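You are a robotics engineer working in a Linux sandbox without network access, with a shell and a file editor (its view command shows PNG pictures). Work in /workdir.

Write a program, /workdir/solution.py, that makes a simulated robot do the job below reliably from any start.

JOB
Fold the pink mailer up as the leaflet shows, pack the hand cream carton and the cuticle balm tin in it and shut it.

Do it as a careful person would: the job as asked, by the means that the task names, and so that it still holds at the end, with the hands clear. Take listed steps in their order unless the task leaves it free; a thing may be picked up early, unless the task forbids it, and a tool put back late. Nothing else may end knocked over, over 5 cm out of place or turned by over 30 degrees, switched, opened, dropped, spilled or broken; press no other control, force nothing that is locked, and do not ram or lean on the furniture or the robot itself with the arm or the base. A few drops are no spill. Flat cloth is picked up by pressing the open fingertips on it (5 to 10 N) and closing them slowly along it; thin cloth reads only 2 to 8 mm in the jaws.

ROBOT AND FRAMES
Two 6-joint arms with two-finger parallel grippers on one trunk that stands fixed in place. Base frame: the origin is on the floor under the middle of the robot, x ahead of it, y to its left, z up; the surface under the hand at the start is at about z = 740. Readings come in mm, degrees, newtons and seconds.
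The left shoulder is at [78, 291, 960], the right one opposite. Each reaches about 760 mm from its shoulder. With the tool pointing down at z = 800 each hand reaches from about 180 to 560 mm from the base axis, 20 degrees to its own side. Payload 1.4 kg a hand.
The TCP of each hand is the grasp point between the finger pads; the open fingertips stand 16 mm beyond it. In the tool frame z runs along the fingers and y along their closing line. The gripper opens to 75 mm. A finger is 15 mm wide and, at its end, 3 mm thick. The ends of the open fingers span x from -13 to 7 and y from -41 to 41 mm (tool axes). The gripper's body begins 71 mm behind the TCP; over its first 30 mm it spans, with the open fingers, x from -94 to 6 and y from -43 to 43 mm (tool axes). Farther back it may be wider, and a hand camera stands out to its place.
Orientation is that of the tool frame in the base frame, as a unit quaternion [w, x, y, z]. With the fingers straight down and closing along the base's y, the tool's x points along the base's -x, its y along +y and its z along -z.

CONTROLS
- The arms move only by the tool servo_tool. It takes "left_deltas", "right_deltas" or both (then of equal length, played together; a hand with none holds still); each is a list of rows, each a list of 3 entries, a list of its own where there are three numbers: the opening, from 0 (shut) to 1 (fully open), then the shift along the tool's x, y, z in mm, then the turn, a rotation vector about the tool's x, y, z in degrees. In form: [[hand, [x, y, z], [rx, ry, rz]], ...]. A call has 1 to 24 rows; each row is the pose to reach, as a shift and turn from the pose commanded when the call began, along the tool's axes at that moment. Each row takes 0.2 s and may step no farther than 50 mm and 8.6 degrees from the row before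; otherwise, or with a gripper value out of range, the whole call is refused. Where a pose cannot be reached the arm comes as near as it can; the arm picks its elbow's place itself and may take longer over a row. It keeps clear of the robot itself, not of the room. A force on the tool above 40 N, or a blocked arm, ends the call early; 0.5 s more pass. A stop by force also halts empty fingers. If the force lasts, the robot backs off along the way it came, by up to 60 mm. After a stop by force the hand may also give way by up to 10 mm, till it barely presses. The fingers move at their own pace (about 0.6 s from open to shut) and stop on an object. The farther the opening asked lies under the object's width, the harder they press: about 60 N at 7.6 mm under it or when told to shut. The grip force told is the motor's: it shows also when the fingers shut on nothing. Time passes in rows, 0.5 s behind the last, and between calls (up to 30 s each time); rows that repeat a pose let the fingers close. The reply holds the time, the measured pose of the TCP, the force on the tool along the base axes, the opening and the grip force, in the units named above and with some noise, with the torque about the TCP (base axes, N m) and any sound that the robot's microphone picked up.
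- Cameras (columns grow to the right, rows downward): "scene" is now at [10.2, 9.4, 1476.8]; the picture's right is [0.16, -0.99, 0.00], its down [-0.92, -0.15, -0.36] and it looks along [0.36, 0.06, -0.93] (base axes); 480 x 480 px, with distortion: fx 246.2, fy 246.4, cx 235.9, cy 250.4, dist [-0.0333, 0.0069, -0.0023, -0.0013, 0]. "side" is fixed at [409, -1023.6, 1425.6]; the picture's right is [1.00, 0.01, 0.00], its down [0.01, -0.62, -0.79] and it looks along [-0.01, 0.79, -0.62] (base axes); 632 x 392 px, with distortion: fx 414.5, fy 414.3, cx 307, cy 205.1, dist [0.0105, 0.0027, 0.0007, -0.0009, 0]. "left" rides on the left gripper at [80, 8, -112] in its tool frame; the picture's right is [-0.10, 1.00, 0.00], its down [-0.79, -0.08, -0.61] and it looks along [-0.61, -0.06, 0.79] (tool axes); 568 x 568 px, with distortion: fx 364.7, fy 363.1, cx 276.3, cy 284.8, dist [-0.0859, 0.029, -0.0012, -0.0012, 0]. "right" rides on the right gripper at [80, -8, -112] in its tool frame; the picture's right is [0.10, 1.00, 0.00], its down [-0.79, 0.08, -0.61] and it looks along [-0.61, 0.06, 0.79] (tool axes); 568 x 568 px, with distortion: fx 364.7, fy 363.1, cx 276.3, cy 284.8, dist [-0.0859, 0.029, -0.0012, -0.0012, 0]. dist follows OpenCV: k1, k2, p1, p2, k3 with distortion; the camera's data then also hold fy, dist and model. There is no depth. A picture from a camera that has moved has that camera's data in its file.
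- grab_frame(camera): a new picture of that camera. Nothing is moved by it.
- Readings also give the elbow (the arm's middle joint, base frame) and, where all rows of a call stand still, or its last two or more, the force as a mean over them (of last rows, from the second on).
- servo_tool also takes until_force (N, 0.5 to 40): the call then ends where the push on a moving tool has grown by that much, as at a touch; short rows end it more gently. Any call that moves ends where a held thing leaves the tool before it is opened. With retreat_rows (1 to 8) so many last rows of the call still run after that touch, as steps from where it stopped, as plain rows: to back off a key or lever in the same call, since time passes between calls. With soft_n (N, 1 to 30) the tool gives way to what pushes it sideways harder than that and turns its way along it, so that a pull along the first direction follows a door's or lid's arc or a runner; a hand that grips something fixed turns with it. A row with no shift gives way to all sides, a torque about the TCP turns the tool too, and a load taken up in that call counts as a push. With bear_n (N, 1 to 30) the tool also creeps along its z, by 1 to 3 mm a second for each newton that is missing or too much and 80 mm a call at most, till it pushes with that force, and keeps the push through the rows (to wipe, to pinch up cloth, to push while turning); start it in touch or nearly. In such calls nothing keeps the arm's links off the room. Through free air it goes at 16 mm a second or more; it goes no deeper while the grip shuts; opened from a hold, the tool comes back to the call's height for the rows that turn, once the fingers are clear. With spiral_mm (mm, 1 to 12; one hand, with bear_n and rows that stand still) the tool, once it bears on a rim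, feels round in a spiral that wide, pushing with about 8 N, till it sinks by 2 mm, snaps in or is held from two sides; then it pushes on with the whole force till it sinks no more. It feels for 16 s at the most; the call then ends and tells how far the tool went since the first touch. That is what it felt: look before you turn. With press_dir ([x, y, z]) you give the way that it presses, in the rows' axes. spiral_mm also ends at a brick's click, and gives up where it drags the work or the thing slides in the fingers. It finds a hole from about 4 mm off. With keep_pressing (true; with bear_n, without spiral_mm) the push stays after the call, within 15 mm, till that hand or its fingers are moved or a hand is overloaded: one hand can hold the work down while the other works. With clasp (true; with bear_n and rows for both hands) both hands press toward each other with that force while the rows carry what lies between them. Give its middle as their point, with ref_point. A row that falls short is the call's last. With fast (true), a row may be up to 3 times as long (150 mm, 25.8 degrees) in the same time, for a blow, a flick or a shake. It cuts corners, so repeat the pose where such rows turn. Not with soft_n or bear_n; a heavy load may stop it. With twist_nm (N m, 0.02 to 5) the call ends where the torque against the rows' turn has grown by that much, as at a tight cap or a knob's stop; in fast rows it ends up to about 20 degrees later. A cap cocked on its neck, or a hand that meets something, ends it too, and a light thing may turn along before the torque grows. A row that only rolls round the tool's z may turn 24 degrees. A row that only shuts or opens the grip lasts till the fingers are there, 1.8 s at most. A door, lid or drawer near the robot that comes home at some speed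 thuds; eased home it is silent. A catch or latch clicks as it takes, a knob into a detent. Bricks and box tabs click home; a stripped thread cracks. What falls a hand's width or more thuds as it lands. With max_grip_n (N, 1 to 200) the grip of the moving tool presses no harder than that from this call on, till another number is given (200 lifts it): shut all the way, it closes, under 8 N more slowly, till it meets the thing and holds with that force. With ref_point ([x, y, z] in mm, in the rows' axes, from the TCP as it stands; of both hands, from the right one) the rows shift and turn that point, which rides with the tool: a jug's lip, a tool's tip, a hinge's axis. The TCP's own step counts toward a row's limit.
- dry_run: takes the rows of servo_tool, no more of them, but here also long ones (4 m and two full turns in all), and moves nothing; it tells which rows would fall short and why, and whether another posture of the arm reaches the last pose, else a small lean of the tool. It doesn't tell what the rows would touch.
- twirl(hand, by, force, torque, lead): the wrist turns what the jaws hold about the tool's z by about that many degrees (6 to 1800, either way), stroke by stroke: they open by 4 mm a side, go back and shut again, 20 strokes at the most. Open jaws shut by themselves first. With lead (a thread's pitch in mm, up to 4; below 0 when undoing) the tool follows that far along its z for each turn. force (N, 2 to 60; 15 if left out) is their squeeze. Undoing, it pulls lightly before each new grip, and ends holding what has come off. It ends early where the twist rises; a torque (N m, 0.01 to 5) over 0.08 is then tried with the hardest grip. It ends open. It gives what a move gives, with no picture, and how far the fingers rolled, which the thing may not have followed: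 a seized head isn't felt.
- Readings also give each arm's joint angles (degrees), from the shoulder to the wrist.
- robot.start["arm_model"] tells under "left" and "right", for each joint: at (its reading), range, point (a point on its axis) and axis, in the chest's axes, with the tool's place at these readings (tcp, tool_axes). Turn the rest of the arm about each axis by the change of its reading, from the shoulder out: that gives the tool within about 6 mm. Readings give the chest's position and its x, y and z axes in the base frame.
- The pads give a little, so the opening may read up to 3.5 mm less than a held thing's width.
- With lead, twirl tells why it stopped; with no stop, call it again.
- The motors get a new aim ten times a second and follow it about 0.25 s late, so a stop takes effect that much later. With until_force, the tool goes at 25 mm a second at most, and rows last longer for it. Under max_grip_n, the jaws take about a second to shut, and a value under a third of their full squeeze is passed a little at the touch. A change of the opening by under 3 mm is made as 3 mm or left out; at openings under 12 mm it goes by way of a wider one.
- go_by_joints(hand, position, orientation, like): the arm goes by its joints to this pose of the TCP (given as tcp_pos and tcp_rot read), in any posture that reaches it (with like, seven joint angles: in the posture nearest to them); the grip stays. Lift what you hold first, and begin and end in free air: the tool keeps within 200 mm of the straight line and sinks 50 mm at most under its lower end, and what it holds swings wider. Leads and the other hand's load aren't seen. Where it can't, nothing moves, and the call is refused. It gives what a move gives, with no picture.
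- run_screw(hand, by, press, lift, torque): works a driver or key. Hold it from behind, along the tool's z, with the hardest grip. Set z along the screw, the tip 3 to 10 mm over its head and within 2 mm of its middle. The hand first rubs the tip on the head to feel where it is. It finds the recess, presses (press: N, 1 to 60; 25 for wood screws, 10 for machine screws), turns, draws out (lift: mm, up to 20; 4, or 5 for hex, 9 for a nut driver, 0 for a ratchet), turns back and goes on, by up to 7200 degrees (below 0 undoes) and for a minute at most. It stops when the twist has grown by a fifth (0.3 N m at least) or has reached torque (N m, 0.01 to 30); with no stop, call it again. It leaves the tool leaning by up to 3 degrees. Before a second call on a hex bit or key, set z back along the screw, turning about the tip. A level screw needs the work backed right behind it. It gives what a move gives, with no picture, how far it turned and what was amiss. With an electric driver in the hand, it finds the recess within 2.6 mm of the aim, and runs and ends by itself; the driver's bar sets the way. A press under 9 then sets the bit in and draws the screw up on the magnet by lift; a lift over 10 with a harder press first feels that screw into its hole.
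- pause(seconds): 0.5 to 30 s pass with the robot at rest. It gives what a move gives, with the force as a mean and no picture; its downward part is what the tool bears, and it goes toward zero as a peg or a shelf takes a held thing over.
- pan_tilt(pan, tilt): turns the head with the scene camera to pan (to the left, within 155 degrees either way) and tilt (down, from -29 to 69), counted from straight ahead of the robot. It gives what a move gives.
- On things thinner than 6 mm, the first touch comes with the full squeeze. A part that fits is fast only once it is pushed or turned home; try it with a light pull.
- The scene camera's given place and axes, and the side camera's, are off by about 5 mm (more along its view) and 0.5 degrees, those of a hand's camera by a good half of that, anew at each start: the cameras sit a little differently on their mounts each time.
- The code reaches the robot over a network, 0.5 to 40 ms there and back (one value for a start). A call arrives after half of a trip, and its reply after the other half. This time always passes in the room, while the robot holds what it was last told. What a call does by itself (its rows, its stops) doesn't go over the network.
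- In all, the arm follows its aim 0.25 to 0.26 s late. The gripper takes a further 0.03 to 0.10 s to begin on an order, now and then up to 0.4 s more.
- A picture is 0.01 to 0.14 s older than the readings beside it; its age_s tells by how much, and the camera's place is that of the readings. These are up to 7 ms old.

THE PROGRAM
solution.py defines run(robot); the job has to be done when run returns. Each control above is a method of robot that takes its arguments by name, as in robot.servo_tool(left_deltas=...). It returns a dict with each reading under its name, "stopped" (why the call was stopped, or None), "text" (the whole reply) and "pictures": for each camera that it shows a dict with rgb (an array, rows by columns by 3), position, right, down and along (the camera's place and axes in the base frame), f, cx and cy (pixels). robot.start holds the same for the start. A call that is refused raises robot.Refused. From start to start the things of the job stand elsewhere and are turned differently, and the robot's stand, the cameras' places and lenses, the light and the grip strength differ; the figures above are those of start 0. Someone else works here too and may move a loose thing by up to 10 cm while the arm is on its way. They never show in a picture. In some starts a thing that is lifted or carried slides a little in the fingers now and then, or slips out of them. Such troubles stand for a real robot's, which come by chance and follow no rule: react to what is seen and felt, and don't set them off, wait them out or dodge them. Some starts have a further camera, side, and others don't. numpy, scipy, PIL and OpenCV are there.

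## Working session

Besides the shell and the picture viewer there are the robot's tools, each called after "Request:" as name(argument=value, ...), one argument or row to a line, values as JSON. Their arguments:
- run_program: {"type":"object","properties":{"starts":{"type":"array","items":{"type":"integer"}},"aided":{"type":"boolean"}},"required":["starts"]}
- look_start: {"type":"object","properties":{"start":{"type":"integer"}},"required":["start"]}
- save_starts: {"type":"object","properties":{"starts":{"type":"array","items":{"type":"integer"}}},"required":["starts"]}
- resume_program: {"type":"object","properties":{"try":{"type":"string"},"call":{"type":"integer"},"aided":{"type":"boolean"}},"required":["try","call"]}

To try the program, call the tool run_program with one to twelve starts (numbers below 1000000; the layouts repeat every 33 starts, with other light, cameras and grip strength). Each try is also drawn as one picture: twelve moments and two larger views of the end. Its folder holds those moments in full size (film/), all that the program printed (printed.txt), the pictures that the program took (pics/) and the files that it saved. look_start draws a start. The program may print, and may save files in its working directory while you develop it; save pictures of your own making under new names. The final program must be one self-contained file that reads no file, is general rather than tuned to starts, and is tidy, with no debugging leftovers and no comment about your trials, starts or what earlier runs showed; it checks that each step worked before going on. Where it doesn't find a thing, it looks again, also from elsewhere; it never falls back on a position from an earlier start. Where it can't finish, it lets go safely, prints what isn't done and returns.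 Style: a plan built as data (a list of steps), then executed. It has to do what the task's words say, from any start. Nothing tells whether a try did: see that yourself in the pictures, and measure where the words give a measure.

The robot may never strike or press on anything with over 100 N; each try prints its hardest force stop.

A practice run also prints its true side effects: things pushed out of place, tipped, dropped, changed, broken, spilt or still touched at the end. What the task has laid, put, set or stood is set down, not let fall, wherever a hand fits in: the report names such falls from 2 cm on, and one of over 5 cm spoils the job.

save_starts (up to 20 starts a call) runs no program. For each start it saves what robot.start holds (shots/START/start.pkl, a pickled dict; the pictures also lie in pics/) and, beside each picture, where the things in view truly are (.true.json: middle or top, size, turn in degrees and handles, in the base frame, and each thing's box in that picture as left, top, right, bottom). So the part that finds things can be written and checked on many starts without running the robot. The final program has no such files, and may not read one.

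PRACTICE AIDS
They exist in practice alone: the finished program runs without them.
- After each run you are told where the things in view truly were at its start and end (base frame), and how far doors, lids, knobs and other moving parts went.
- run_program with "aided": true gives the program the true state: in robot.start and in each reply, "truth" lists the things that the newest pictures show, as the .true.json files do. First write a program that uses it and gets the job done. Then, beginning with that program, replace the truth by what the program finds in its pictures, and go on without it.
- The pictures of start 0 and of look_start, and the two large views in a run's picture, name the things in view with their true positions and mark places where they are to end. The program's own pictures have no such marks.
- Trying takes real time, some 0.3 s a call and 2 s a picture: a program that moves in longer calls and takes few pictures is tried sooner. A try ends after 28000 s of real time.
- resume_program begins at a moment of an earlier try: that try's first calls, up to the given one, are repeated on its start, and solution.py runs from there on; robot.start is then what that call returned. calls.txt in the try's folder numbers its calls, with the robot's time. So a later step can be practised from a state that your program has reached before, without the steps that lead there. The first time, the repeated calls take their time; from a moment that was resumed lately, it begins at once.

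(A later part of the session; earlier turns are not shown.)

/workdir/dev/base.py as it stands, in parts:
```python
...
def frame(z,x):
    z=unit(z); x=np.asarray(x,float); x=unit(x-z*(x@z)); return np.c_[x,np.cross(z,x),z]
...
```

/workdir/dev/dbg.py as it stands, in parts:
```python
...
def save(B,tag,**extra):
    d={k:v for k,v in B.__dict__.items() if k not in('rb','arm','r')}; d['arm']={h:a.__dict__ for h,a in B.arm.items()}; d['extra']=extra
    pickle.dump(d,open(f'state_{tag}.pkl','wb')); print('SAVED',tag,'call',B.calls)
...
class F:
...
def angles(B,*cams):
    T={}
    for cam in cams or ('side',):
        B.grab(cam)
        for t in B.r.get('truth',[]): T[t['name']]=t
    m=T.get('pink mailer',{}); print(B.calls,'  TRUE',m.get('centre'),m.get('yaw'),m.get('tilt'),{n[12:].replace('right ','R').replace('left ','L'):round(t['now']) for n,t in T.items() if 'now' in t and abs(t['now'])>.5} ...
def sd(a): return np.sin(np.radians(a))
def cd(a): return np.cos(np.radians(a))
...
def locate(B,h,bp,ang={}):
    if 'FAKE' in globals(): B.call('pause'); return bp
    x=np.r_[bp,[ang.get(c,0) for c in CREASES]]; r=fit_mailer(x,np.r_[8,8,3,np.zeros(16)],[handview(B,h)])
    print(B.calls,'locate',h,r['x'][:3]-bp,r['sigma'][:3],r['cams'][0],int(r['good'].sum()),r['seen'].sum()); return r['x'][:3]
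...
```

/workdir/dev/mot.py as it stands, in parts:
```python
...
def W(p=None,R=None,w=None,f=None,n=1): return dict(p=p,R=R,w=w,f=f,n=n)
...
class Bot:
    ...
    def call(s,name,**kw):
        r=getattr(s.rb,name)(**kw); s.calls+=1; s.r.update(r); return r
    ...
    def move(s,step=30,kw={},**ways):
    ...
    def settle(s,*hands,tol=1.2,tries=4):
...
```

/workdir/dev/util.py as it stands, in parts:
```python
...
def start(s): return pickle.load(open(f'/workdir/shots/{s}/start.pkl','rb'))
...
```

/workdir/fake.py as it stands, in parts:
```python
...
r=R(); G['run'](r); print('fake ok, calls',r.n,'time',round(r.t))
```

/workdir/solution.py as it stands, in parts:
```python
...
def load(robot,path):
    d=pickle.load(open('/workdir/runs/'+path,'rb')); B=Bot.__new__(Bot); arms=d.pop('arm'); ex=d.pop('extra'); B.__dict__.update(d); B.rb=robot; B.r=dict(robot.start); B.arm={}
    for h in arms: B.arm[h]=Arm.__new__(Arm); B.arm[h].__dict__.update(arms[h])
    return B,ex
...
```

```bash
cd /workdir; cat dev/arm.py dev/model.py dev/dbg.py dev/act.py
```

```text
TABLE=740.
TIP=np.array([0,0,16.])
FRICTION=np.array([.24,.8,.5,.35,.42,.42]); BIAS=np.array([0,0,-.1,0,0,0])
def rv2R(v): 
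    n=np.linalg.norm(v); return rodr(v/n,n) if n>1e-12 else np.eye(3)
def R2rv(R): return Rot.from_matrix(R).as_rotvec()
def skew(a): return np.array([[0,-a[2],a[1]],[a[2],0,-a[0]],[-a[1],a[0],0]])
# calibration vector: joint offsets, sag per Nm, play, base shift, base tilt, camera shift, camera turn
CAL_MEAN=np.r_[np.zeros(6),0,.04,.06,.27,.27,0,.12,.05,.05,.22,.15,.05,0,0,0,0,-.5,0,np.zeros(6)]
CAL_SIGMA=np.r_[.8,.6,.6,1.5,1.5,1.5, 1e-3,.03,.05,.15,.15,1e-3, .07,.05,.05,.15,.15,.15, 1.5,1.5,1.5,.3,.7,.05, 3.5,2.5,4,.3,.3,.3]
class Arm(Kin):
    def __init__(s,start,h):
        super().__init__(start,h); s.h=h; s.cal=CAL_MEAN.copy(); s.side=1 if h=='left' else -1
    def gravity(s,p,R,P,X):
        C=np.array([(P[1]+P[2])/2,(P[2]+P[3])/2,P[4],P[5],p+R@[-40,0,-90]]); m=np.array([1.3,1.0,.45,.4,.7]); g=np.zeros(6)
        for j in range(1,6):
            d=m[j-1:]@(C[j-1:]-P[j]); g[j]=9.81e-3*(d[0]*X[j,1]-d[1]*X[j,0])
        return g
    def true_fk(s,q,full=False,lag=0):
        g=s.gravity(*s.fk(q,True)); c=s.cal; t=np.tanh(g/.1); t[0]=-lag
        p,R,P,X=s.fk(q+c[:6]+c[6:12]*g+c[12:18]*t,True); B=rv2R(np.radians(c[21:24])); o=s.pt[0]
        p=B@(p-o)+o+c[18:21]
        if full: return p,B@R,(P-o)@B.T+o+c[18:21],X@B.T,g,t
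        return p,B@R
    def true_ik(s,p,R,q0,margin=0):
        q,e=s.ik(p,R,q0)
        for _ in range(2):
            p0,R0=s.fk(q); p1,R1=s.true_fk(q); R2=R@R1.T@R0
            q,e=s.ik(p+p0-p1,R2,q,margin)
        return q,e
    def joints(s,r):
        return s.ik(*pose(r,s.h),np.array(r[s.h+'_joint angles'])[JI],margin=-5)[0]
    def mount(s,r,pic):
        p,R=pose(r,s.h); c,C=cam_of(pic); return R.T@(c-p),R.T@C
    def camera(s,q,mount,jac=False):
        p,R,P,X,g,t=s.true_fk(q[:6],True,q[6]); c=p+R@(mount[0]+s.cal[24:27]); C=R@rv2R(np.radians(s.cal[27:30]))@mount[1]
        if not jac: return c,C
        k=np.pi/180; Jq=np.r_[np.cross(X,c-P).T,300*X.T]*k; Z=np.zeros((3,3))
        return c,C,np.c_[Jq,Jq*g,Jq*t,np.r_[np.eye(3),Z],np.r_[-skew(c-s.pt[0]),300*np.eye(3)]*k,np.r_[R,Z],np.r_[Z,300*k*R]]
def calibrate(arms,views,poses,pose_sigma=(20,20,5)):
    """views: (hand,q,mount,camera pose in the blank's frame,information,index of the blank's pose); poses: [x,y,yaw] each"""
    names=list(arms); n=len(CAL_MEAN); poses=np.array(poses,float); p0=poses.copy(); N=2*n+poses.size
    for it in range(5):
        A=np.diag(1/np.r_[CAL_SIGMA,CAL_SIGMA,np.tile(pose_sigma,len(poses))]**2)
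        b=-A@np.r_[arms[names[0]].cal-CAL_MEAN,arms[names[1]].cal-CAL_MEAN,(poses-p0).ravel()]; errs=[]
        for h,q,mount,cam,H,k in views:
            a=arms[h]; c,C,Jc=a.camera(q,mount,True); Q=Rz(poses[k,2]); cm=Q@cam[0]+[*poses[k,:2],TABLE]; Cm=Q@cam[1]
            e=np.r_[c-cm,300*R2rv(C@Cm.T)]; J=np.zeros((6,N)); i=names.index(h)*n; J[:,i:i+n]=Jc
            i=2*n+3*k; J[0,i]=J[1,i+1]=-1; J[:,i+2]=-np.r_[np.cross([0,0,1],Q@cam[0]),0,0,300]*np.pi/180
            Q6=np.kron(np.eye(2),Q); Jq=Jc[:,:6]*[.1,.05,.05,.1,.15,.15]
            W=np.linalg.inv(Q6@np.linalg.inv(H+1e-3*np.eye(6))@Q6.T*2+Jq@Jq.T+np.eye(6)*.1)
            W=W/(1+(e@W@e/20 if it>1 else 0)); A+=J.T@W@J; b-=J.T@W@e
            t=-mount[1].T@(mount[0]-TIP); errs.append(np.r_[c+C@t-cm-Cm@t,np.degrees(e[3:]/300)])
        x=np.linalg.solve(A,b)
        for i,h in enumerate(names): arms[h].cal=arms[h].cal+x[i*n:i*n+n]
        poses+=x[2*n:].reshape(-1,3)
    return poses,np.array(errs)
HALF_T=1.5
def mirror(pts): return [(-u,v) for u,v in pts]
def whole(pts): return pts+mirror(pts)[::-1]
# name: parent, a point of the crease, the way from the crease into the panel, outline
PANELS={'floor':(None,None,None,whole([(93.3,-56.5),(93.3,56.5)])),
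 'front':('floor',(0,-56.5),(0,-1),whole(arc(0,-119,10,75,0,4)+[(90,-119),(90,-56.5)])),
 'back':('floor',(0,56.5),(0,1),whole([(90,56.5),(90,119.7)])),
 'lid':('back',(0,119.7),(0,1),whole([(82,119.7),(82,229.2)])),
 'tuck':('lid',(0,229.2),(0,1),whole([(78,229.2)]+arc(58,265,20,0,90,4)))}
EAR=[(90,117),(118,115.3),(142,101.7),(142,63.5),(138.5,60),(90,60)]
for side,k in (('left',-1),('right',1)):
    for name,parent,at,pts in (('front ear','front',90,[(u,-v) for u,v in EAR]),('back ear','back',90,EAR),
        ('outer','floor',93.3,[(93.3,-58),(156.3,-58),(156.3,58),(93.3,58)]),
        ('top',side+' outer',156.3,[(156.3,-54),(163.1,-54),(163.1,54),(156.3,54)]),
        ('inner',side+' top',163.1,[(163.1,-54),(223,-51.5),(223,51.5),(163.1,54)]),
        ('wing','lid',82,[(82,121.5),(90,122.5),(100,126.2),(114.2,137),(125.7,151.2),(136,169.5),(136,203),(82,221)])):
        PANELS[side+' '+name]=(parent,(k*at,0),(k,0),[(k*u,v) for u,v in pts])
CREASES=list(PANELS)[1:]
def panel_frames(x):
    """x: the floor's x, y, yaw and the crease angles -> each panel's rotation and shift from blank coordinates"""
    T={'floor':(Rz(x[2]),np.array([x[0],x[1],TABLE]))}
    for name,a in zip(CREASES,x[3:]):
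        parent,at,out,_=PANELS[name]; R,t=T[parent]; o=np.array([*at,HALF_T]); Q=rodr([out[1],-out[0],0],np.radians(a))
        T[name]=(R@Q,t+R@(o-Q@o))
    return T
def rim_samples(step=5):
    S=[]
    for i,(name,(_,_,_,pts)) in enumerate(PANELS.items()):
        L=np.array(pts,float); area=np.sum(L[:,0]*np.roll(L[:,1],-1)-L[:,1]*np.roll(L[:,0],-1))
        P,N=edge_samples([L if area>0 else L[::-1]],step,2.5); S+=[np.c_[P,N,np.full(len(P),i)]]
    return np.vstack(S)
RIM=rim_samples()
def place(x,P,idx):
    T=list(panel_frames(x).values()); R=np.array([t[0] for t in T])[idx]; t=np.array([t[1] for t in T])[idx]
    return np.einsum('nij,nj->ni',R,P)+t
def first_hit(x,origin,dirs,skip):
    """distance (in lengths of dirs) to the first panel along each ray, leaving out the ray's own panel"""
    best=np.full(len(dirs),np.inf)
    for i,(name,(R,t)) in enumerate(panel_frames(x).items()):
        o=R.T@(origin-t); d=dirs@R; L=np.array(PANELS[name][3],float)
        for z in (0,2*HALF_T):
            k=(z-o[2])/np.where(np.abs(d[:,2])<1e-9,1e-9,d[:,2]); p=o[:2]+d[:,:2]*k[:,None]; inside=np.zeros(len(d),bool)
            for a,b in zip(L,np.roll(L,-1,0)):
                if a[1]!=b[1]: inside^=((a[1]>p[:,1])!=(b[1]>p[:,1]))&(p[:,0]<a[0]+(p[:,1]-a[1])*(b[0]-a[0])/(b[1]-a[1]))
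            best=np.where(inside&(k>0)&(skip!=i),np.minimum(best,k),best)
    return best
def visible_rim(x,pic,cam):
    """rim points seen from a camera: blank coordinates, panel, image normal, and whether other card lies behind them"""
    idx=RIM[:,4].astype(int); zero=np.zeros((len(RIM),1)); P=np.c_[RIM[:,:2],zero]; N=np.c_[RIM[:,2:4],zero]
    X=place(x,P,idx); a=project(pic,X,cam); t=project(pic,place(x,P+np.cross([0,0,1],N),idx),cam)-a; scale=np.linalg.norm(t,axis=1)
    m=np.c_[t[:,1],-t[:,0]]/(scale[:,None]+1e-9); m*=np.sign(((project(pic,place(x,P+N*5,idx),cam)-a)*m).sum(1))[:,None]
    P[:,2]=2*HALF_T*(((project(pic,place(x,P+[0,0,2*HALF_T],idx),cam)-a)*m).sum(1)>0)
    X=place(x,P,idx); a=project(pic,X,cam); h,w=pic['rgb'].shape[:2]; depth=(X-cam[0])@cam[1][:,2]
    ok=(depth>30)&(a[:,0]>4)&(a[:,0]<w-4)&(a[:,1]>4)&(a[:,1]<h-4)&(scale*depth/pic['f']>.3)
    P,idx,m,a,X,depth=[v[ok] for v in (P,idx,m,a,X,depth)]
    if not len(P): return P,idx,m,np.zeros(0,bool)
    seen=first_hit(x,cam[0],X-cam[0],idx)>1-1/depth
    behind=np.minimum(*[first_hit(x,cam[0],rays(pic,a+m*k,cam),idx) for k in (2.5,6)])
    ok=seen&(behind>depth+8)
    return P[ok],idx[ok],m[ok],np.isfinite(behind[ok])
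def nudged(cam,d): return cam[0]+d[:3],rv2R(d[3:]/300)@cam[1]
def match_rim(x,view,cam,reach):
    pic=view['pic']; P,idx,m,inner=visible_rim(x,pic,cam)
    if not len(P): return P,idx,m,m,np.zeros(0)
    a=project(pic,place(x,P,idx),cam); s=np.arange(-reach-2,reach+2.1,.5); px=a[:,None]+m[:,None]*s[None,:,None]
    pink,val=[sample(view[k],px) for k in ('pink','val')]; v0,v1=val[:,:-6],val[:,6:]
    outer=(pink[:,:-6]-pink[:,6:])/.035*(v1>.35*v0)
    shade=np.abs(v0-v1)/(v0+v1)/.02*(np.minimum(pink[:,:-6],pink[:,6:])>view['level'])
    g=np.nan_to_num(np.where(inner[:,None],shade,outer))
    k=np.clip((g*(1-.4*(s[3:-3]/reach)**2)).argmax(1),1,g.shape[1]-2); i=np.arange(len(k)); g0,g1,g2=g[i,k-1],g[i,k],g[i,k+1]
    off=s[k+3]+.5*np.clip(.5*(g0-g2)/np.minimum(g0-2*g1+g2,-1e-6),-1,1)
    return P,idx,m,a+m*off[:,None],(g1>1)*np.where(inner,.3,1)
def make_view(pic,cam,sigma):
    pink=cv2.GaussianBlur(pinkness(pic['rgb']),(0,0),.8)
    return dict(pic=pic,cam=cam,sigma=np.array(sigma,float),pink=pink,val=cv2.GaussianBlur(pic['rgb'].astype(np.float32).mean(-1),(0,0),.8),level=.05)
def fit_mailer(x0,sigma,views,reaches=(16,10,6,3,3)):
    n=len(x0); sig=np.r_[sigma,np.concatenate([v['sigma'] for v in views])]; y0=np.r_[x0,np.zeros(6*len(views))]; y=y0.copy(); free=np.flatnonzero(sig>0)
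    for reach in reaches:
        M=[match_rim(y[:n],v,nudged(v['cam'],y[n+6*i:n+6*i+6]),reach) for i,v in enumerate(views)]
        def res(y): return np.concatenate([((project(v['pic'],place(y[:n],P,idx),nudged(v['cam'],y[n+6*i:n+6*i+6]))-e)*m).sum(1) for i,(v,(P,idx,m,e,_)) in enumerate(zip(views,M))])
        r=res(y); J=np.array([(res(y+.01*np.eye(len(y))[k])-r)/.01 for k in free]).T; w0=np.concatenate([m[4] for m in M]); d=np.zeros(len(free))
        for _ in range(5):
            w=w0/(1+((r+J@d)/(reach/5))**2)/(reach/2)**2; H=J.T@(J*w[:,None])+np.diag(1/sig[free]**2)
            d=-np.linalg.solve(H,J.T@(w*r)+(y-y0)[free]/sig[free]**2)
        y[free]+=d
    good=(w0>0)&(np.abs(r+J@d)<1.5); idx=np.concatenate([m[1] for m in M]); sd_=np.zeros(len(y)); sd_[free]=np.sqrt(np.diag(np.linalg.inv(H)))
    return dict(x=y[:n],sigma=sd_[:n],cams=y[n:].reshape(-1,6),good=np.bincount(idx,good,len(PANELS)),seen=np.bincount(idx,minlength=len(PANELS)),M=M)
import os,glob,time
def save(B,tag,**extra):
    d={k:v for k,v in B.__dict__.items() if k not in('rb','arm','r')}; d['arm']={h:a.__dict__ for h,a in B.arm.items()}; d['extra']=extra
    pickle.dump(d,open(f'state_{tag}.pkl','wb')); print('SAVED',tag,'call',B.calls)
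def load(robot,path):
    d=pickle.load(open('/workdir/runs/'+path,'rb')); B=Bot.__new__(Bot); arms=d.pop('arm'); ex=d.pop('extra'); B.__dict__.update(d); B.rb=robot; B.r=dict(robot.start); B.arm={}
    for h in arms: B.arm[h]=Arm.__new__(Arm); B.arm[h].__dict__.update(arms[h])
    return B,ex
class F:
    def __init__(s,pose): s.o=np.array([pose[0],pose[1],TABLE]); s.Q=Rz(pose[2])
    def P(s,*p): return s.o+s.Q@np.array(p,float)
    def R(s,z,x): return s.Q@frame(z,x)
    def inv(s,p): return s.Q.T@(p-s.o)
def show(B,f,tag='',hands=HANDS):
    print(B.calls,tag,*[f"{h[0]} at {f.inv(B.tip(h)[0])} err {f.Q.T@(B.tip(h)[0]-B.goal[h][0])} rot {np.degrees(R2rv(B.goal[h][1].T@B.tip(h)[1]))} F {-f.Q.T@B.r[h+'_wrist_force']} w {B.r[h+'_gripper_width']} g {B.r[h+'_grip_force']}" for h in hands])
def angles(B,*cams):
    T={}
    for cam in cams or ('side',):
        B.grab(cam)
        for t in B.r.get('truth',[]): T[t['name']]=t
    m=T.get('pink mailer',{}); print(B.calls,'  TRUE',m.get('centre'),m.get('yaw'),m.get('tilt'),{n[12:].replace('right ','R').replace('left ','L'):round(t['now']) for n,t in T.items() if 'now' in t and abs(t['now'])>.5})
def sd(a): return np.sin(np.radians(a))
def cd(a): return np.cos(np.radians(a))
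def begin(robot,s):
    B=Bot(robot); cal,bp=pickle.load(open(f'/workdir/dev/cal{s}.pkl','rb'))
    for h in HANDS: B.arm[h].cal=cal[h]; B.goal[h]=B.tip(h)
    return B,F(bp),bp
OFF={32:np.array([.9,4.8,.3])}
def tpose(B,s=32,cam='side'):
    angles(B,cam); m=[t for t in B.r['truth'] if t['name']=='pink mailer'][0]
    return np.array([*m['centre'][:2],m['yaw']])+OFF[s]
def handview(B,h,sigma=(.7,.7,.7,1,1,1)):
    pic=B.grab(h); return make_view(pic,B.arm[h].camera(B.q7(h),B.arm[h].mount(B.r,pic)),sigma)
def locate(B,h,bp,ang={}):
    if 'FAKE' in globals(): B.call('pause'); return bp
    x=np.r_[bp,[ang.get(c,0) for c in CREASES]]; r=fit_mailer(x,np.r_[8,8,3,np.zeros(16)],[handview(B,h)])
    print(B.calls,'locate',h,r['x'][:3]-bp,r['sigma'][:3],r['cams'][0],int(r['good'].sum()),r['seen'].sum()); return r['x'][:3]
def tips(B,h,f,tag=''):
    p,R=B.tip(h); y=R[:,1]*B.r[h+'_gripper_width']/2
    print(B.calls,tag,'tips',f.inv(p+y),f.inv(p-y),'rot',np.degrees(R2rv(B.goal[h][1].T@R)),'grip',B.r[h+'_grip_force'],'F',-f.Q.T@B.r[h+'_wrist_force'])
BASE={'left':np.array([60,300.,0]),'right':np.array([60,-300.,0])}; SIDE={'left':1,'right':-1}
WRIST=np.array([-44,0,-160.])
def reach(h,p): return np.linalg.norm((np.asarray(p)-BASE[h])[:2])
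def radial(h,p,lean=None):
    d=unit((np.asarray(p)-BASE[h])*[1,1,0])
    if lean is None: lean=max(0,(reach(h,p)-400)/5+5)
    return frame(d*sd(lean)-[0,0,cd(lean)],-d)
def wrap(a): return (a+180)%360-180
DRAG_SPOTS=[(s*u,v,3) for s in (1,-1) for u,v in ((116,-88),(116,88),(125,0),(190,0),(106,183))]+[(0,255,3)]
def plan_drag(now,goal,edge=230):
    best=None; d=goal-now
    path=[F(now+d*t) for t in np.linspace(0,1,21)]
    for a in DRAG_SPOTS:
        for b in DRAG_SPOTS:
            if np.linalg.norm(np.subtract(a,b))<220: continue
            n=0; worst=0
            for f in path:
                P={'left':f.P(*a),'right':f.P(*b)}
                if P['left'][1]-P['right'][1]<120 or any(not 220<reach(h,p)<570 or p[0]<edge or p[1]*SIDE[h]<-80 for h,p in P.items()): break
                if np.linalg.norm(np.subtract(*[p+radial(h,p)@WRIST for h,p in P.items()]))<175: break
                n+=1; worst=max(worst,*[abs(reach(h,p)-350) for h,p in P.items()])
            if n>1 and (best is None or n-worst/150>best[0]): best=(n-worst/150,(n-1)/20,{'left':a,'right':b})
    return best[1:]
def drag(B,now,goal,P=7,mu=.6):
    goal=now+(goal-now)*1.18; part,spots=plan_drag(now,goal); d=(goal-now)*part; f=F(now); print('drag',part,spots)
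    B.move(**{h:[W(f.P(*a)+[0,0,40],radial(h,f.P(*a)),0),W(f.P(*a)+[0,0,4]),W(f.P(*a),f=[0,0,-P])] for h,a in spots.items()})
    ts=np.linspace(0,1,2+int(abs(d[2])/10)); ways={h:[] for h in HANDS}
    for t0,t1 in zip(ts,ts[1:]):
        for h,s in spots.items():
            a,b=F(now+d*t0).P(*s),F(now+d*t1).P(*s); push=np.array([0,0,-P])+mu*P*(b-a)/(np.linalg.norm(b-a)+2)
            ways[h]+=[W(f=push)]*int(t0==0)+[W(b,radial(h,b),f=push)]
    B.move(step=15,**ways)
    B.move(**{h:[W(B.tip(h)[0],f=[0,0,0]),W(B.tip(h)[0]+[0,0,40])] for h in HANDS})
```

View /workdir/runs/030_start32/film.png

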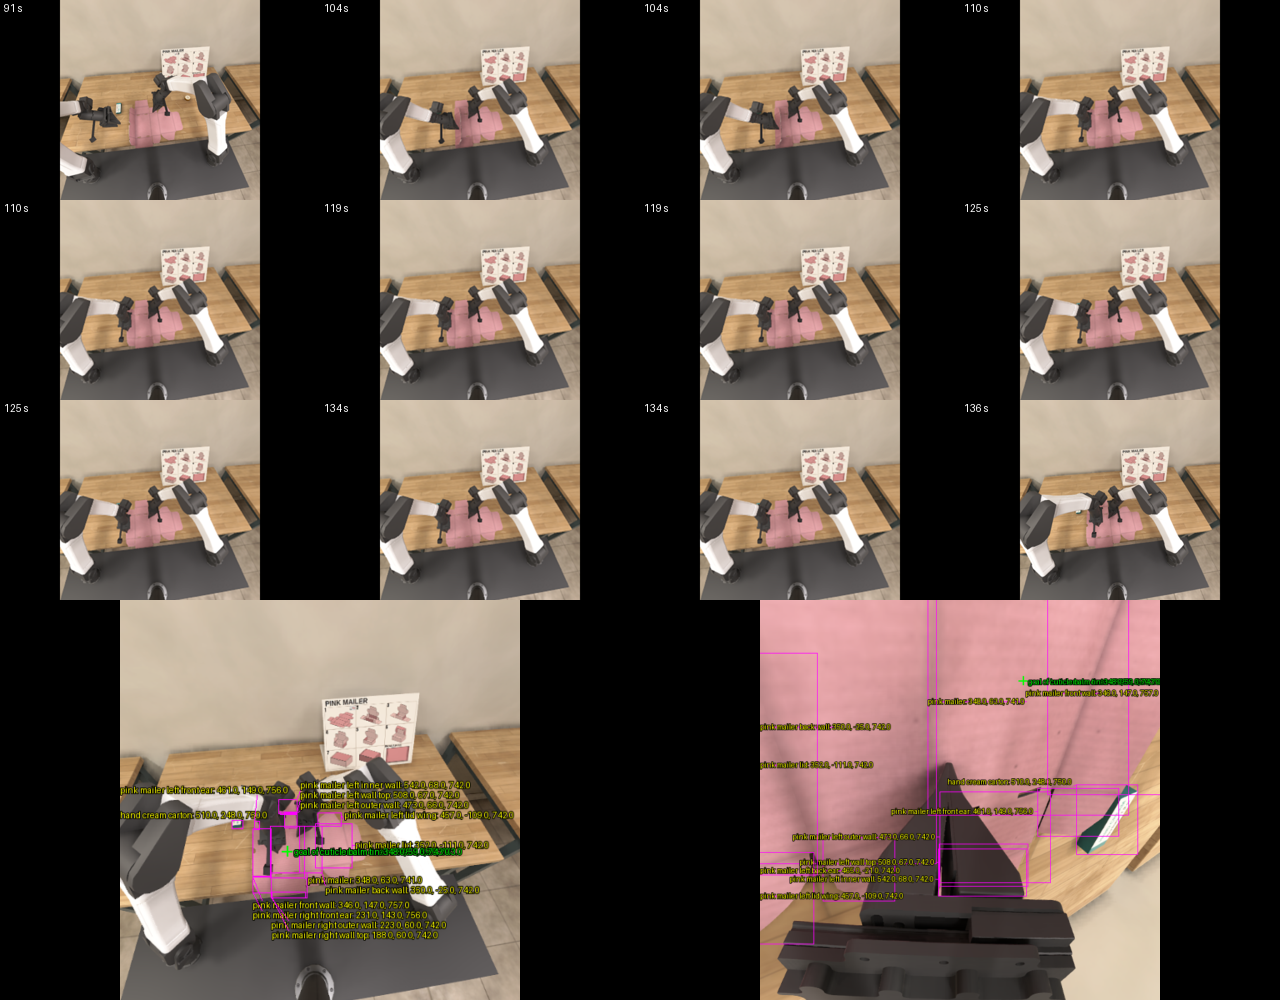

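```bash
cd /workdir; cat dev/flat.py; cat go.sh mk.sh; cat fake.py; cat dev/util.py; cat mont.py; ls runs/030_start32 runs/030_start32/pics; ls shots/0 shots/0/pics
```

```text
def arc(cx,cy,r,a0,a1,n=6): return [(cx+r*np.cos(a),cy+r*np.sin(a)) for a in np.radians(np.linspace(a0,a1,n))]
HALF=arc(0,-119,10,90,0,5)+[(90,-119),(90,-117),(118,-115.3),(142,-101.7),(142,-63.5),(138.5,-60),(138.5,-58),(156.3,-58),(156.3,-54),(223,-51.5),(223,51.5),(156.3,54),(156.3,58),(138.5,58),(138.5,60),(142,63.5),(142,101.7),(118,115.3),(90,117),(90,122.5),(100,126.2),(114.2,137),(125.7,151.2),(136,169.5),(136,203),(82.7,220.8),(82.7,227.5),(78,229)]+arc(58,265,20,0,90)+[(0,285)]
SLOTS=[[(su*84.5,v0),(su*84.5,v0+24),(su*88.5,v0+24),(su*88.5,v0)][::su] for su in (1,-1) for v0 in (-41,17)]
def edge_samples(loops,step=4,trim=2):
    P=[];N=[]
    for L in loops:
        L=np.array(L,float)
        for a,b in zip(L,np.roll(L,-1,0)):
            l=np.linalg.norm(b-a)
            if l<2*trim+1: continue
            t=(b-a)/l
            for s in np.linspace(trim,l-trim,max(1,int((l-2*trim)/step)+1)): P.append(a+t*s); N.append([t[1],-t[0]])
    return np.array(P),np.array(N)
def outline(): return HALF[:-1]+[(-u,v) for u,v in HALF[::-1][1:-1]]
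def pinkness(rgb):
    f=rgb.astype(np.float32); return (f[...,0]+f[...,2]-2*f[...,1])/(f.sum(-1)+150)
def sample(img,px): return cv2.remap(img,px[...,0].astype(np.float32),px[...,1].astype(np.float32),cv2.INTER_LINEAR,borderValue=np.nan)
def find_edges(pic,S,V,cam,P,N,reach):
    a=project(pic,P,cam); n=project(pic,P+N,cam)-a
    t=project(pic,P+np.cross([0,0,1],N),cam)-a; t/=np.linalg.norm(t,axis=1)[:,None]+1e-9
    m=np.c_[t[:,1],-t[:,0]]; m*=np.sign((m*n).sum(1))[:,None]
    s=np.arange(-reach-2,reach+2.1,.5); px=a[:,None]+m[:,None]*s[None,:,None]
    prof=sample(S,px); val=sample(V,px)
    g=np.nan_to_num(prof[:,:-6]-prof[:,6:]); g=g*(np.nan_to_num(val[:,6:])>.35*np.nan_to_num(val[:,:-6]))
    k=np.clip(g.argmax(1),1,g.shape[1]-2); i=np.arange(len(k)); g0,g1,g2=g[i,k-1],g[i,k],g[i,k+1]
    off=s[k+3]+.5*np.clip(.5*(g0-g2)/np.minimum(g0-2*g1+g2,-1e-6),-1,1)
    ok=(g1>.035)&(((P-cam[0])@cam[1])[:,2]>30)
    return a+m*off[:,None],m,ok
def refine_cam(pic,cam,P,N,reaches=(30,20,12,6,3,3)):
    S=cv2.GaussianBlur(pinkness(pic['rgb']),(0,0),.8); V=pic['rgb'].astype(np.float32).mean(-1)
    for reach in reaches:
        e,m,ok=find_edges(pic,S,V,cam,P,N,reach)
        for _ in range(4):
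            def res(x): return ((project(pic,P[ok],(cam[0]+x[:3],Rot.from_rotvec(x[3:]/300).as_matrix()@cam[1]))-e[ok])*m[ok]).sum(1)
            r=res(np.zeros(6)); J=np.array([(res(d*.01)-r)/.01 for d in np.eye(6)]).T
            w=1/(1+(r/(reach/5))**2); H=J.T@(J*w[:,None]); x=-np.linalg.solve(H+np.eye(6)*reach**2*.01,J.T@(w*r))
            cam=(cam[0]+x[:3],Rot.from_rotvec(x[3:]/300).as_matrix()@cam[1])
    return cam,int((np.abs(r)<1.2).sum()),int(ok.sum()),np.median(np.abs(r)),H
#!/bin/bash
cd /workdir; ./mk.sh dev/e1.py && python3 fake.py "$@" 2>&1 | tail -n 25
#!/bin/bash
cd /workdir; cat dev/base.py dev/kin.py dev/cam.py dev/flat.py dev/arm.py dev/mot.py dev/model.py dev/dbg.py dev/act.py "$@" > solution.py; python3 -c "import ast;ast.parse(open('solution.py').read())"
# kinematic dry check of solution.py: python3 fake.py START [statefile]
import sys,pickle,os,numpy as np
G={}; exec(open('/workdir/solution.py').read(),G); os.makedirs('/tmp/fk',exist_ok=True); os.chdir('/tmp/fk')
st=pickle.load(open(f'/workdir/shots/{sys.argv[1]}/start.pkl','rb')); JI=G['JI']
class R:
    class Refused(Exception): pass
    def __init__(s):
        s.start=st; s.K={h:G['Kin'](st,h) for h in ('left','right')}; s.r=dict(st); s.r.update(text='t:',stopped=None); s.n=0; s.seen=set()
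        s.q={h:np.array(st[h+'_joint angles'])[JI] for h in s.K}; s.c={h:G['pose'](st,h) for h in s.K}; s.t=0
        if len(sys.argv)>2:
            d=pickle.load(open('/workdir/runs/'+sys.argv[2],'rb')); s.q=dict(d['qc']); s.c=dict(d['cmd']); s.n=d['calls']; s.out(); s.n-=1; s.start=dict(s.r)
    def out(s):
        s.n+=1
        for h in s.K:
            p,Q=s.c[h]; j=np.zeros(7); j[JI]=s.q[h]; s.r.update({h+'_tcp_pos':list(p),h+'_tcp_rot':G['R2q'](Q),h+'_joint angles':list(j)})
        return dict(s.r)
    def check(s):
        c=[p+Q@[-44,0,-144] for p,Q in s.c.values()]; d=np.linalg.norm(c[0]-c[1])
        if d<150 and (s.n,'h') not in s.seen: s.seen.add((s.n,'h')); print('   ## hands close',s.n+1,round(d))
        for h,(p,Q) in s.c.items():
            pts=[[80+a,b,-112+c] for a in (-20,20) for b in (-20,20) for c in(-20,20)]+[[a,b,c] for a in (-94,6) for b in (-62,62) for c in (-71,-100)]+[[a,b,-200] for a in (-84,-4) for b in (-40,40)]
            X=p+np.array(pts)@Q.T
            if ((X[:,0]<165)&(X[:,2]<850)).any() and (s.n,'p') not in s.seen: s.seen.add((s.n,'p')); print('   ## platform',s.n+1,h)
            if (X[:,2]<735).any() and (s.n,'t') not in s.seen: s.seen.add((s.n,'t')); print('   ## body in table',s.n+1,h,X[:,2].min())
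    def servo_tool(s,**k):
        c0=dict(s.c); n=len(k.get('left_deltas') or k['right_deltas']); assert n<=24; s.t+=.2*n+.5
        for i in range(n):
            for h in s.K:
                if h+'_deltas' not in k: continue
                g,d,r=k[h+'_deltas'][i]; p,Q=c0[h]; new=(p+Q@d,Q@G['rv2R'](np.radians(r)))
                a=np.degrees(np.linalg.norm(G['R2rv'](s.c[h][1].T@new[1]))); l=np.linalg.norm(new[0]-s.c[h][0])
                if l>50 or a>8.6: print('   ## step',s.n+1,h,i,l,a)
                s.c[h]=new; s.q[h]=s.K[h].ik(*new,s.q[h])[0]; s.r[h+'_gripper_width']=g*75 if g>0 else s.r[h+'_gripper_width']*.93
            s.check()
        return s.out()
    def go_by_joints(s,hand,position,orientation,like):
        s.c[hand]=(np.array(position),G['q2R'](orientation)); s.q[hand]=np.array(like)[JI]; s.check(); s.t+=2; return s.out()
    def __getattr__(s,n): return lambda **k:s.out()
def tp(B,*a,**k):
    B.call('pause'); return G.get('FAKE_POSE',np.array([350,70,-180.])).copy()
G['tpose']=tp; G['angles']=lambda B,*c:(B.call('pause'),{})[1]; G['show']=G['tips']=lambda *a,**k:None; G['FAKE']=True
r=R(); G['run'](r); print('fake ok, calls',r.n,'time',round(r.t))
import json,glob
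from PIL import Image
for _f in ('base','kin','cam'): exec(open(f'/workdir/dev/{_f}.py').read())
def truth(s):
    T={}
    for f in glob.glob(f'/workdir/shots/{s}/pics/*.true.json'):
        for t in json.load(open(f))['things']: T[t['name']]=t
    return T
def start(s): return pickle.load(open(f'/workdir/shots/{s}/start.pkl','rb'))
def loadpic(f):
    d=json.load(open(f[:-4]+'.json')); d['rgb']=np.array(Image.open(f).convert('RGB')); return d
def true_pose(s):
    T=truth(s); m=T['pink mailer']; return np.array(m['centre'][:2]+[740.]),m['yaw']
import sys,glob
from PIL import Image,ImageDraw
# mont.py dir pattern cols scale x0 y0 x1 y1 [first last]
d,pat,cols,sc=sys.argv[1],sys.argv[2],int(sys.argv[3]),float(sys.argv[4]); box=tuple(map(int,sys.argv[5:9])) if len(sys.argv)>8 and sys.argv[7]!='0' else None
fs=[f for f in sorted(glob.glob(f'runs/{d}/pics/*{pat}.png')) if '/000_' not in f]
if len(sys.argv)>9: fs=[fs[int(i)] for i in sys.argv[9].split(',')] if ',' in sys.argv[9] else eval('fs['+sys.argv[9]+']')
ims=[Image.open(f).crop(box) if box else Image.open(f) for f in fs]; ims=[i.resize((int(i.width*sc),int(i.height*sc)),Image.LANCZOS) for i in ims]
w=max(i.width for i in ims);h=max(i.height for i in ims); W=Image.new('RGB',(w*cols,h*((len(ims)+cols-1)//cols)))
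for k,(i,f) in enumerate(zip(ims,fs)): ImageDraw.Draw(i).text((3,3),f.split('/')[-1][:-4],fill=(0,255,255)); W.paste(i,(k%cols*w,k//cols*h))
W.save('v.png'); print(W.size,len(fs))
runs/030_start32:
calls.txt
film
film.png
pics
printed.txt
solution.py

runs/030_start32/pics:
080_side.json
080_side.png
083_side.json
083_side.png
086_side.json
086_side.png
088_side.json
088_side.png
091_side.json
091_side.png
095_side.json
095_side.png
098_side.json
098_side.png
102_side.json
102_side.png
shots/0:
pics
start.pkl

shots/0/pics:
000_left.json
000_left.png
000_left.true.json
000_right.json
000_right.png
000_right.true.json
000_scene.json
000_scene.png
000_scene.true.json
000_side.json
000_side.png
000_side.true.json
```

```bash
cd /workdir; for r in 025 027; do echo "== $r"; sed -n '/^def run(robot)/,$p' runs/${r}_start32/solution.py; cat runs/${r}_start32/printed.txt | cut -c1-200 | head -24; done; ls runs/023_start32/*.pkl
```

```text
== 025
def run(robot):
    B,ex=load(robot,'024_start32/state_a.pkl'); bp=ex['bp']; f=F(bp); h='left'
    def S(vi,z,t,w,g=None,f_=None,n=1):
        l=max(0,t-8)*.3; R=f.R([-sd(l),-sd(t)*cd(l),-cd(t)*cd(l)],[1,0,0]); y=R[:,1]*np.sign(R[:,1]@f.Q[:,1])
        return W(f.P(35,vi,z)-y*w/2,R,w if g is None else g,f_,n)
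    wd=lambda t,d=7:62.5*np.sqrt(1-(d/62.5*sd(t))**2)+d*cd(t)
    B.move(left=[S(-49.5,2,-2,69.5,0,[0,0,-20],2)]+[S(-49.5,3,t,wd(t),0) for t in (10,25,40)],step=18,kw=dict(max_grip_n=18)); tips(B,h,f,40); angles(B,'side')
    B.move(left=[S(-49.5,3,40,wd(40),75,n=3)]); angles(B,'side')
    save(B,'c',bp=bp)
23 40 tips [ 36.2 -97.2  39. ] [ 35.7 -51.5   2.2] rot [ 1.   1.1 -0.7] grip 15.8 F [  1.6   3.1 -18.2]
24   TRUE [351.0, 62.0, 741.0] -179.0 0 {'front wall': 42}
26   TRUE [351.0, 62.0, 742.0] -179.0 0 {'front wall': 19}
SAVED c call 26
== 027
def run(robot):
    B,ex=load(robot,'026_start32/state_b.pkl'); bp=ex['bp']+[-2,0,0]; f=F(bp); h='left'
    Rw=f.R([-.1,sd(50),-cd(50)],[1,0,0]); y=Rw[:,1]*np.sign(Rw[2,1])
    def A(t,r=47,w=40,fo=0):
        return W(f.P(35,-56.5-r*cd(t)-1.5*sd(t),1.5+r*sd(t)-1.5*cd(t))+y*w/2,Rw,w,f.Q@[0,fo*sd(t),fo*cd(t)])
    B.move(left=[A(45)]); angles(B,'side')
    for t in (105,115,125):
        B.move(left=[A(70),A(t-25,fo=3),A(t,fo=5)],step=15); tips(B,h,f,t); angles(B,'side')
        B.move(left=[A(t-25),A(t-55)],step=15); angles(B,'side')
    B.call('pause',seconds=20); angles(B,'side')
    B.move(left=[W(f.P(35,-130,120))],right=[W(f=[0,0,0]),W(f.P(-35,80,120))]); angles(B,'left','right','scene','side')
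    save(B,'b',bp=bp)
44   TRUE [348.0, 63.0, 741.0] -179.0 0 {'front wall': 43}
45 105 tips [ 35.2 -45.6  45.8] [ 35.3 -19.8  76.3] rot [-0.1 -0.1  0.1] grip 1.1 F [ 1.3  4.5 -3. ]
46   TRUE [348.0, 63.0, 741.0] -179.0 0 {'front wall': 104}
48   TRUE [348.0, 63.0, 741.0] -179.0 0 {'front wall': 50}
49 115 tips [ 38.4 -39.9  40.3] [ 38.1 -13.9  70.7] rot [-0.6  0.4 -0.3] grip 0.9 F [-2.   4.6 -4.3]
50   TRUE [348.0, 63.0, 741.0] -179.0 0 {'front wall': 113}
52   TRUE [348.0, 63.0, 741.0] -179.0 0 {'front wall': 57}
53 125 tips [ 36.6 -34.5  35.9] [36.3 -8.2 66. ] rot [-1.3 -0.2 -0.4] grip 0.3 F [-0.3  4.8 -3.4]
54   TRUE [348.0, 63.0, 741.0] -179.0 0 {'front wall': 123}
56   TRUE [348.0, 63.0, 741.0] -179.0 0 {'front wall': 66}
58   TRUE [348.0, 63.0, 741.0] -179.0 0 {'front wall': 66}
63   TRUE [348.0, 63.0, 742.0] -179.0 0 {'front wall': 60}
SAVED b call 63
runs/023_start32/state_a.pkl
```

```bash
cd /workdir; for r in 024; do echo "== $r"; sed -n '/^def run(robot)/,$p' runs/${r}_start32/solution.py; cat runs/${r}_start32/printed.txt | cut -c1-200 | head -12; done; python3 - <<'E'
exec(open('dev/util.py').read())
st=start(32); print(st['arm_model']['left']['range'])
import pickle
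d=pickle.load(open('runs/023_start32/state_a.pkl','rb')); print(d['extra'],d['goal']['left'][0],d['goal']['right'][0],d['calls'])
E
```

```text
== 024
def run(robot):
    B,ex=load(robot,'023_start32/state_a.pkl'); bp=ex['bp']; f=F(bp); h='left'
    B.move(right=[W([330,-250,850],radial('right',[330,-250,850]))])
    def S(vi,z,t,w,g=None,f_=None,n=1):
        l=max(0,t-8)*.3; R=f.R([-sd(l),-sd(t)*cd(l),-cd(t)*cd(l)],[1,0,0]); y=R[:,1]*np.sign(R[:,1]@f.Q[:,1])
        return W(f.P(35,vi,z)-y*w/2,R,w if g is None else g,f_,n)
    B.move(left=[S(-47.5,60,-2,75)]); bp=locate(B,h,bp); f=F(bp)
    B.move(left=[S(-47.5,9,-2,75)]); B.settle(h); bp=locate(B,h,bp); f=F(bp)
    B.move(left=[S(-47.5,7,-2,75)]); B.settle(h); tips(B,h,f)
    B.move(left=[S(-47.5,2,-2,75),S(-47.5,2,-2,75,None,[0,0,-14])]); tips(B,h,f)
    B.move(left=[S(-47.5,2,-2,71.5,0,n=4)],kw=dict(max_grip_n=12)); tips(B,h,f)
    save(B,'a',bp=bp)
    for t in (8,20,35,50):
        w=62.5*np.sqrt(1-(9/62.5*sd(t))**2)+9*cd(t)
        B.move(left=[S(-47.5,3,t,w,0)],step=12); tips(B,h,f,t); angles(B,'side')
    save(B,'b',bp=bp)
    B.move(left=[S(-47.5,3,t,w,75,n=3)]); angles(B,'side')
    save(B,'c',bp=bp)
14 locate left [-2.2 -0.5 -0.1] [1.2 0.9 0.2] [0.  0.  0.  0.2 0.3 0. ] 103 140
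18 locate left [-0.5  0.4  0.1] [1.3 0.9 0.2] [ 0.  -0.   0.2 -0.4 -0.3 -0. ] 56 129
20  tips [  35.4 -121.5    4. ] [ 35.4 -46.6   6.7] rot [ 0.1 -0.2  0. ] grip 0.0 F [ 1.1 -0.6  0.7]
21  tips [  35.7 -123.7   -0.8] [ 35.6 -48.8   1.4] rot [-0.3  0.  -0.1] grip 0.0 F [ -1.5   0.2 -17.8]
22  tips [  35.9 -120.2   -0.7] [ 35.6 -50.8   1.4] rot [-0.2  0.3 -0.2] grip 10.9 F [ -1.4   2.6 -17.1]
SAVED a call 22
23 8 tips [  35.4 -118.1   10.7] [ 35.1 -49.6   2. ] rot [ 0.7  0.5 -0.2] grip 8.8 F [ -1.8   4.8 -15.5]
24   TRUE [351.0, 65.0, 741.0] -179.0 0 {'front wall': 11}
25 20 tips [  33.8 -102.1   19.3] [ 33.7 -53.8   2.5] rot [ 0.9  0.4 -0.2] grip 0.0 F [ -0.9   2.  -11.1]
26   TRUE [351.0, 63.0, 742.0] -179.0 0 {'front wall': 4}
27 35 tips [ 34.1 -78.8  17. ] [ 33.6 -56.3   2.7] rot [ 2.4  0.3 -1.4] grip 0.0 F [ -1.6   2.5 -14.1]
28   TRUE [351.0, 64.0, 742.0] -180.0 0 {'front wall': 4}
[[-148.0, 173.0], [-88.0, 118.0], [0.0, 0.0], [2.0, 175.0], [-88.0, 88.0], [2.0, 178.0], [-118.0, 118.0]]
{'bp': array([ 351.9,   67.8, -178.7])} [473.5 156.4 783.6] [231.9  -6.5 782.5] 11
```

```bash
cd /workdir; cat >> dev/act.py <<'E'
class Crease:
    """frame on a crease: a along it toward the robot, o out into the flap, z up"""
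    def __init__(s,f,at,out):
        s.o=f.P(*at,0); o=f.Q@[*out,0]; a=np.cross(o,[0,0,1]); s.Q=np.c_[a*np.sign(-a[0]),o,[0,0,1]]
    def P(s,*p): return s.o+s.Q@np.array(p,float)
    def V(s,*p): return s.Q@np.array(p,float)
    def R(s,lean,back=0): return frame(s.V(-sd(back),-sd(lean)*cd(back),-cd(lean)*cd(back)),s.V(1,0,0))
    def inv(s,p): return s.Q.T@(p-s.o)
    def arc(s,t,r,push=0,off=4,R=None,w=0): return W(s.P(0,r*cd(t)+off*sd(t),1.5+r*sd(t)-off*cd(t)),R,w,s.V(0,-push*sd(t),push*cd(t)))
def lift_pose(C,d,z,t,w,g=None,f=None,n=1,back=0):
    R=C.R(-t,back+max(0,t-8)*.3); y=R[:,1]*np.sign(R[:,1]@C.Q[:,1])
    return W(C.P(0,-d,z)+y*w/2,R,w if g is None else g,f,n)
def edge_lift(B,h,C,width,d=9,roll=40,back=0):
    S=lambda *a,**k:lift_pose(C,*a,back=back,**k); w=min(75,width+d+3.5)
    B.move(**{h:[S(d,7,-2,w)]}); B.settle(h)
    B.move(**{h:[S(d,2,-2,w),S(d,2,-2,w,None,[0,0,-14])]})
    d-=2; wd=lambda t:width*np.sqrt(1-(d/width*sd(t))**2)+d*cd(t)
    B.move(**{h:[S(d+1,2,-2,width+d+1,0,n=3),S(d,2,-2,width+d,0,[0,0,-20],2)]+[S(d,3,t,wd(t),0) for t in (10,roll*.6,roll)]},step=18,kw=dict(max_grip_n=18))
    grip=B.r[h+'_grip_force']; print('  lift',h,grip,B.r[h+'_gripper_width'],wd(roll))
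    B.move(**{h:[S(d,3,roll,wd(roll),75,n=3),S(d,3,roll,wd(roll),75,[0,0,0]),S(d-10,50,roll/2,75)]})
def hold(f,u,v,R,force=12): return [W(f.P(u,v,30),R,0),W(f.P(u,v,6)),W(f.P(u,v,3),f=[0,0,-force])]
def unhold(B,h,up=60):
    p,R=B.goal[h]; return [W(f=[0,0,0]),W(p-R[:,2]*up)]
E
cat > dev/e1.py <<'E'
def run(robot):
    B,ex=load(robot,'023_start32/state_a.pkl'); bp=ex['bp']; f=F(bp)
    C=Crease(f,(35,-56.5),(0,-1)); T=Crease(f,(20,229.2),(0,1))
    B.move(left=[W(C.P(0,120,90),C.R(15),75)],right=[W(T.P(0,30,60),T.R(2),75)])
    bp=locate(B,'right',bp); f=F(bp); T=Crease(f,(20,229.2),(0,1))
    edge_lift(B,'right',T,56); angles(B,'side')
    B.move(left=[W(C.P(0,30,60),C.R(2),75)],right=[W(T.P(0,75,60),T.R(50,5),0)])
    bp=locate(B,'left',bp); f=F(bp); C=Crease(f,(35,-56.5),(0,-1))
    edge_lift(B,'left',C,62.5); angles(B,'side')
    save(B,'a',bp=bp)
    K=Crease(f,(10,56.5),(0,1))
    B.move(left=hold(f,10,-25,C.R(40,5)),right=[W(K.P(0,248,25)),W(K.P(0,245,5))])
    for o,z in ((215,6),(180,50),(130,75),(70,60),(30,38)):
        B.move(right=[W(K.P(0,o,z))],step=20); angles(B,'side')
    B.move(right=[K.arc(t,48,5,R=K.R(50-(t-60)/8,5)) for t in np.linspace(70,141,5)],step=20); angles(B,'side','scene')
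    B.call('pause',seconds=7); angles(B,'side')
    B.move(right=[K.arc(t,48) for t in np.linspace(120,50,4)]+[W(K.P(0,120,60))],step=20); angles(B,'side','scene')
    save(B,'b',bp=bp)
E
./go.sh 32 023_start32/state_a.pkl
```

```text
  lift right 0.0 9.557948792445638 61.181253947007185
  lift left 0.1 10.464907436984273 67.70013573786615
SAVED a call 33
SAVED b call 50
fake ok, calls 50 time 41
```

Request:
resume_program(
  try="runs/023_start32",
  call=11,
  aided=true,
)

```text
start 32: the program ran to its end; ended at 81 s after 37 calls; force stops 0; side effects: ac box is still touched; picture: runs/031_start32/film.png
truly, at the start (base frame, mm): pink mailer middle [424.0, -33.0, 741.0], turned -81.0 degrees; hand cream carton middle [510.0, 248.0, 750.0], turned -178.0 degrees; pink mailer inside top [427.0, -32.0, 743.0], turned -81.0 degrees; cuticle balm tin middle [546.0, -325.0, 749.0], turned -139.0 degrees; pink mailer left inner wall middle [393.0, 159.0, 741.0], turned to 0.0 degrees (shut 90.0, open 0.0); pink mailer right inner wall middle [454.0, -224.0, 741.0], turned to 0.0 degrees (shut 90.0, open 0.0); pink mailer left wall top middle [399.0, 125.0, 741.0], turned to 0.0 degrees (shut 90.0, open 0.0); pink mailer right wall top middle [448.0, -191.0, 741.0], turned to 0.0 degrees (shut 90.0, open 0.0); pink mailer right front ear middle [356.0, -160.0, 741.0], turned to -0.0 degrees (shut 90.0, open 0.0)
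truly, at the end (base frame, mm): pink mailer middle [351.0, 57.0, 741.0], turned -179.0 degrees; hand cream carton middle [510.0, 248.0, 750.0], turned -178.0 degrees; pink mailer inside top [351.0, 53.0, 743.0], turned -179.0 degrees; cuticle balm tin middle [546.0, -325.0, 749.0], turned -139.0 degrees; pink mailer front wall middle [350.0, 144.0, 749.0], turned to 14.6 degrees (shut 90.0, open 0.0); pink mailer lid middle [353.0, -54.0, 810.0], turned to 84.0 degrees (shut 90.0, open 0.0); pink mailer right front ear middle [235.0, 141.0, 749.0], turned to 0.2 degrees (shut 90.0, open 0.0); pink mailer back wall middle [353.0, -30.0, 749.0], turned to 13.2 degrees (shut 90.0, open 0.0); pink mailer right lid wing middle [248.0, -56.0, 811.0], turned to -1.2 degrees (shut 90.0, open 0.0); pink mailer tuck flap middle [353.0, -37.0, 891.0], turned to 13.9 degrees (shut 90.0, open 0.0); pink mailer right outer wall middle [226.0, 55.0, 742.0], turned to 0.3 degrees (shut 90.0, open 0.0); pink mailer left front ear middle [465.0, 145.0, 749.0], turned to 0.0 degrees (shut 90.0, open 0.0); pink mailer left lid wing middle [459.0, -52.0, 811.0], turned to -1.2 degrees (shut 90.0, open 0.0); pink mailer left outer wall middle [476.0, 60.0, 742.0], turned to 0.2 degrees (shut 90.0, open 0.0); pink mailer right back ear middle [238.0, -31.0, 748.0], turned to 0.1 degrees (shut 90.0, open 0.0); pink mailer right wall top middle [191.0, 54.0, 742.0], turned to 0.2 degrees (shut 90.0, open 0.0)
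truly, parts that move: pink mailer left inner wall turns from 90 (shut) to 0 (open) degrees: 0 at the start, 0 to 0 on the way, -0 at the end; pink mailer right inner wall turns from 90 (shut) to 0 (open) degrees: 0 at the start, 0 to 0 on the way, -0 at the end; pink mailer left wall top turns from 90 (shut) to 0 (open) degrees: 0 at the start, 0 to 0 on the way, -0 at the end; pink mailer right wall top turns from 90 (shut) to 0 (open) degrees: 0 at the start, 0 to 0.3 on the way, 0.2 at the end; pink mailer right front ear turns from 90 (shut) to 0 (open) degrees: -0 at the start, -0 to 0.2 on the way, 0.2 at the end; pink mailer left front ear turns from 90 (shut) to 0 (open) degrees: -0 at the start, -0 to -0 on the way, 0 at the end; pink mailer right back ear turns from 90 (shut) to 0 (open) degrees: -0 at the start, -0 to 0.1 on the way, 0.1 at the end; pink mailer right outer wall turns from 90 (shut) to 0 (open) degrees: 0 at the start, 0 to 0.3 on the way, 0.3 at the end
13 locate right [ 0.6 -1.5 -0.1] [1.3 0.9 0.2] [-0.   0.   0.4 -0.6 -0.3  0. ] 74 140
  lift right 3.0 53.6 61.181253947007185
20   TRUE [351.0, 66.0, 742.0] -179.0 0 {'tuck flap': 17}
22 locate left [-3.5  4.  -0.2] [1.2 0.9 0.2] [ 0.  -0.   0.3 -0.4 -0.4 -0. ] 102 140
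  lift left 0.1 58.0 67.70013573786615
29   TRUE [350.0, 63.0, 742.0] -179.0 0 {'front wall': 15, 'tuck flap': 17}
SAVED a call 29
32   TRUE [351.0, 57.0, 741.0] -179.0 0 {'tuck flap': 25, 'front wall': 15}
34   TRUE [351.0, 57.0, 741.0] -179.0 0 {'tuck flap': 36, 'front wall': 15, 'lid': 11, 'back wall': 7}
36   TRUE [351.0, 57.0, 742.0] -179.0 0 {'front wall': 15, 'tuck flap': 16, 'lid': 37, 'back wall': 10}
38   TRUE [351.0, 57.0, 741.0] -179.0 0 {'lid': 78, 'front wall': 15, 'back wall': 8, 'tuck flap': 16}
40   TRUE [351.0, 57.0, 741.0] -179.0 0 {'lid': 136, 'front wall': 15, 'back wall': 6, 'tuck flap': 16, 'Llid wing': -1}
43   TRUE [351.0, 57.0, 741.0] -179.0 0 {'lid': 139, 'front wall': 15, 'tuck flap': 10, 'back wall': 37, 'Rlid wing': -6, 'Llid wing': -6}
45   TRUE [351.0, 57.0, 741.0] -179.0 0 {'lid': 140, 'front wall': 15, 'tuck flap': 7, 'back wall': 36, 'Rlid wing': -11, 'Llid wing': -11}
48   TRUE [351.0, 57.0, 741.0] -179.0 0 {'front wall': 15, 'lid': 84, 'back wall': 13, 'Rlid wing': -1, 'tuck flap': 14, 'Llid wing': -1}
SAVED b call 48
```

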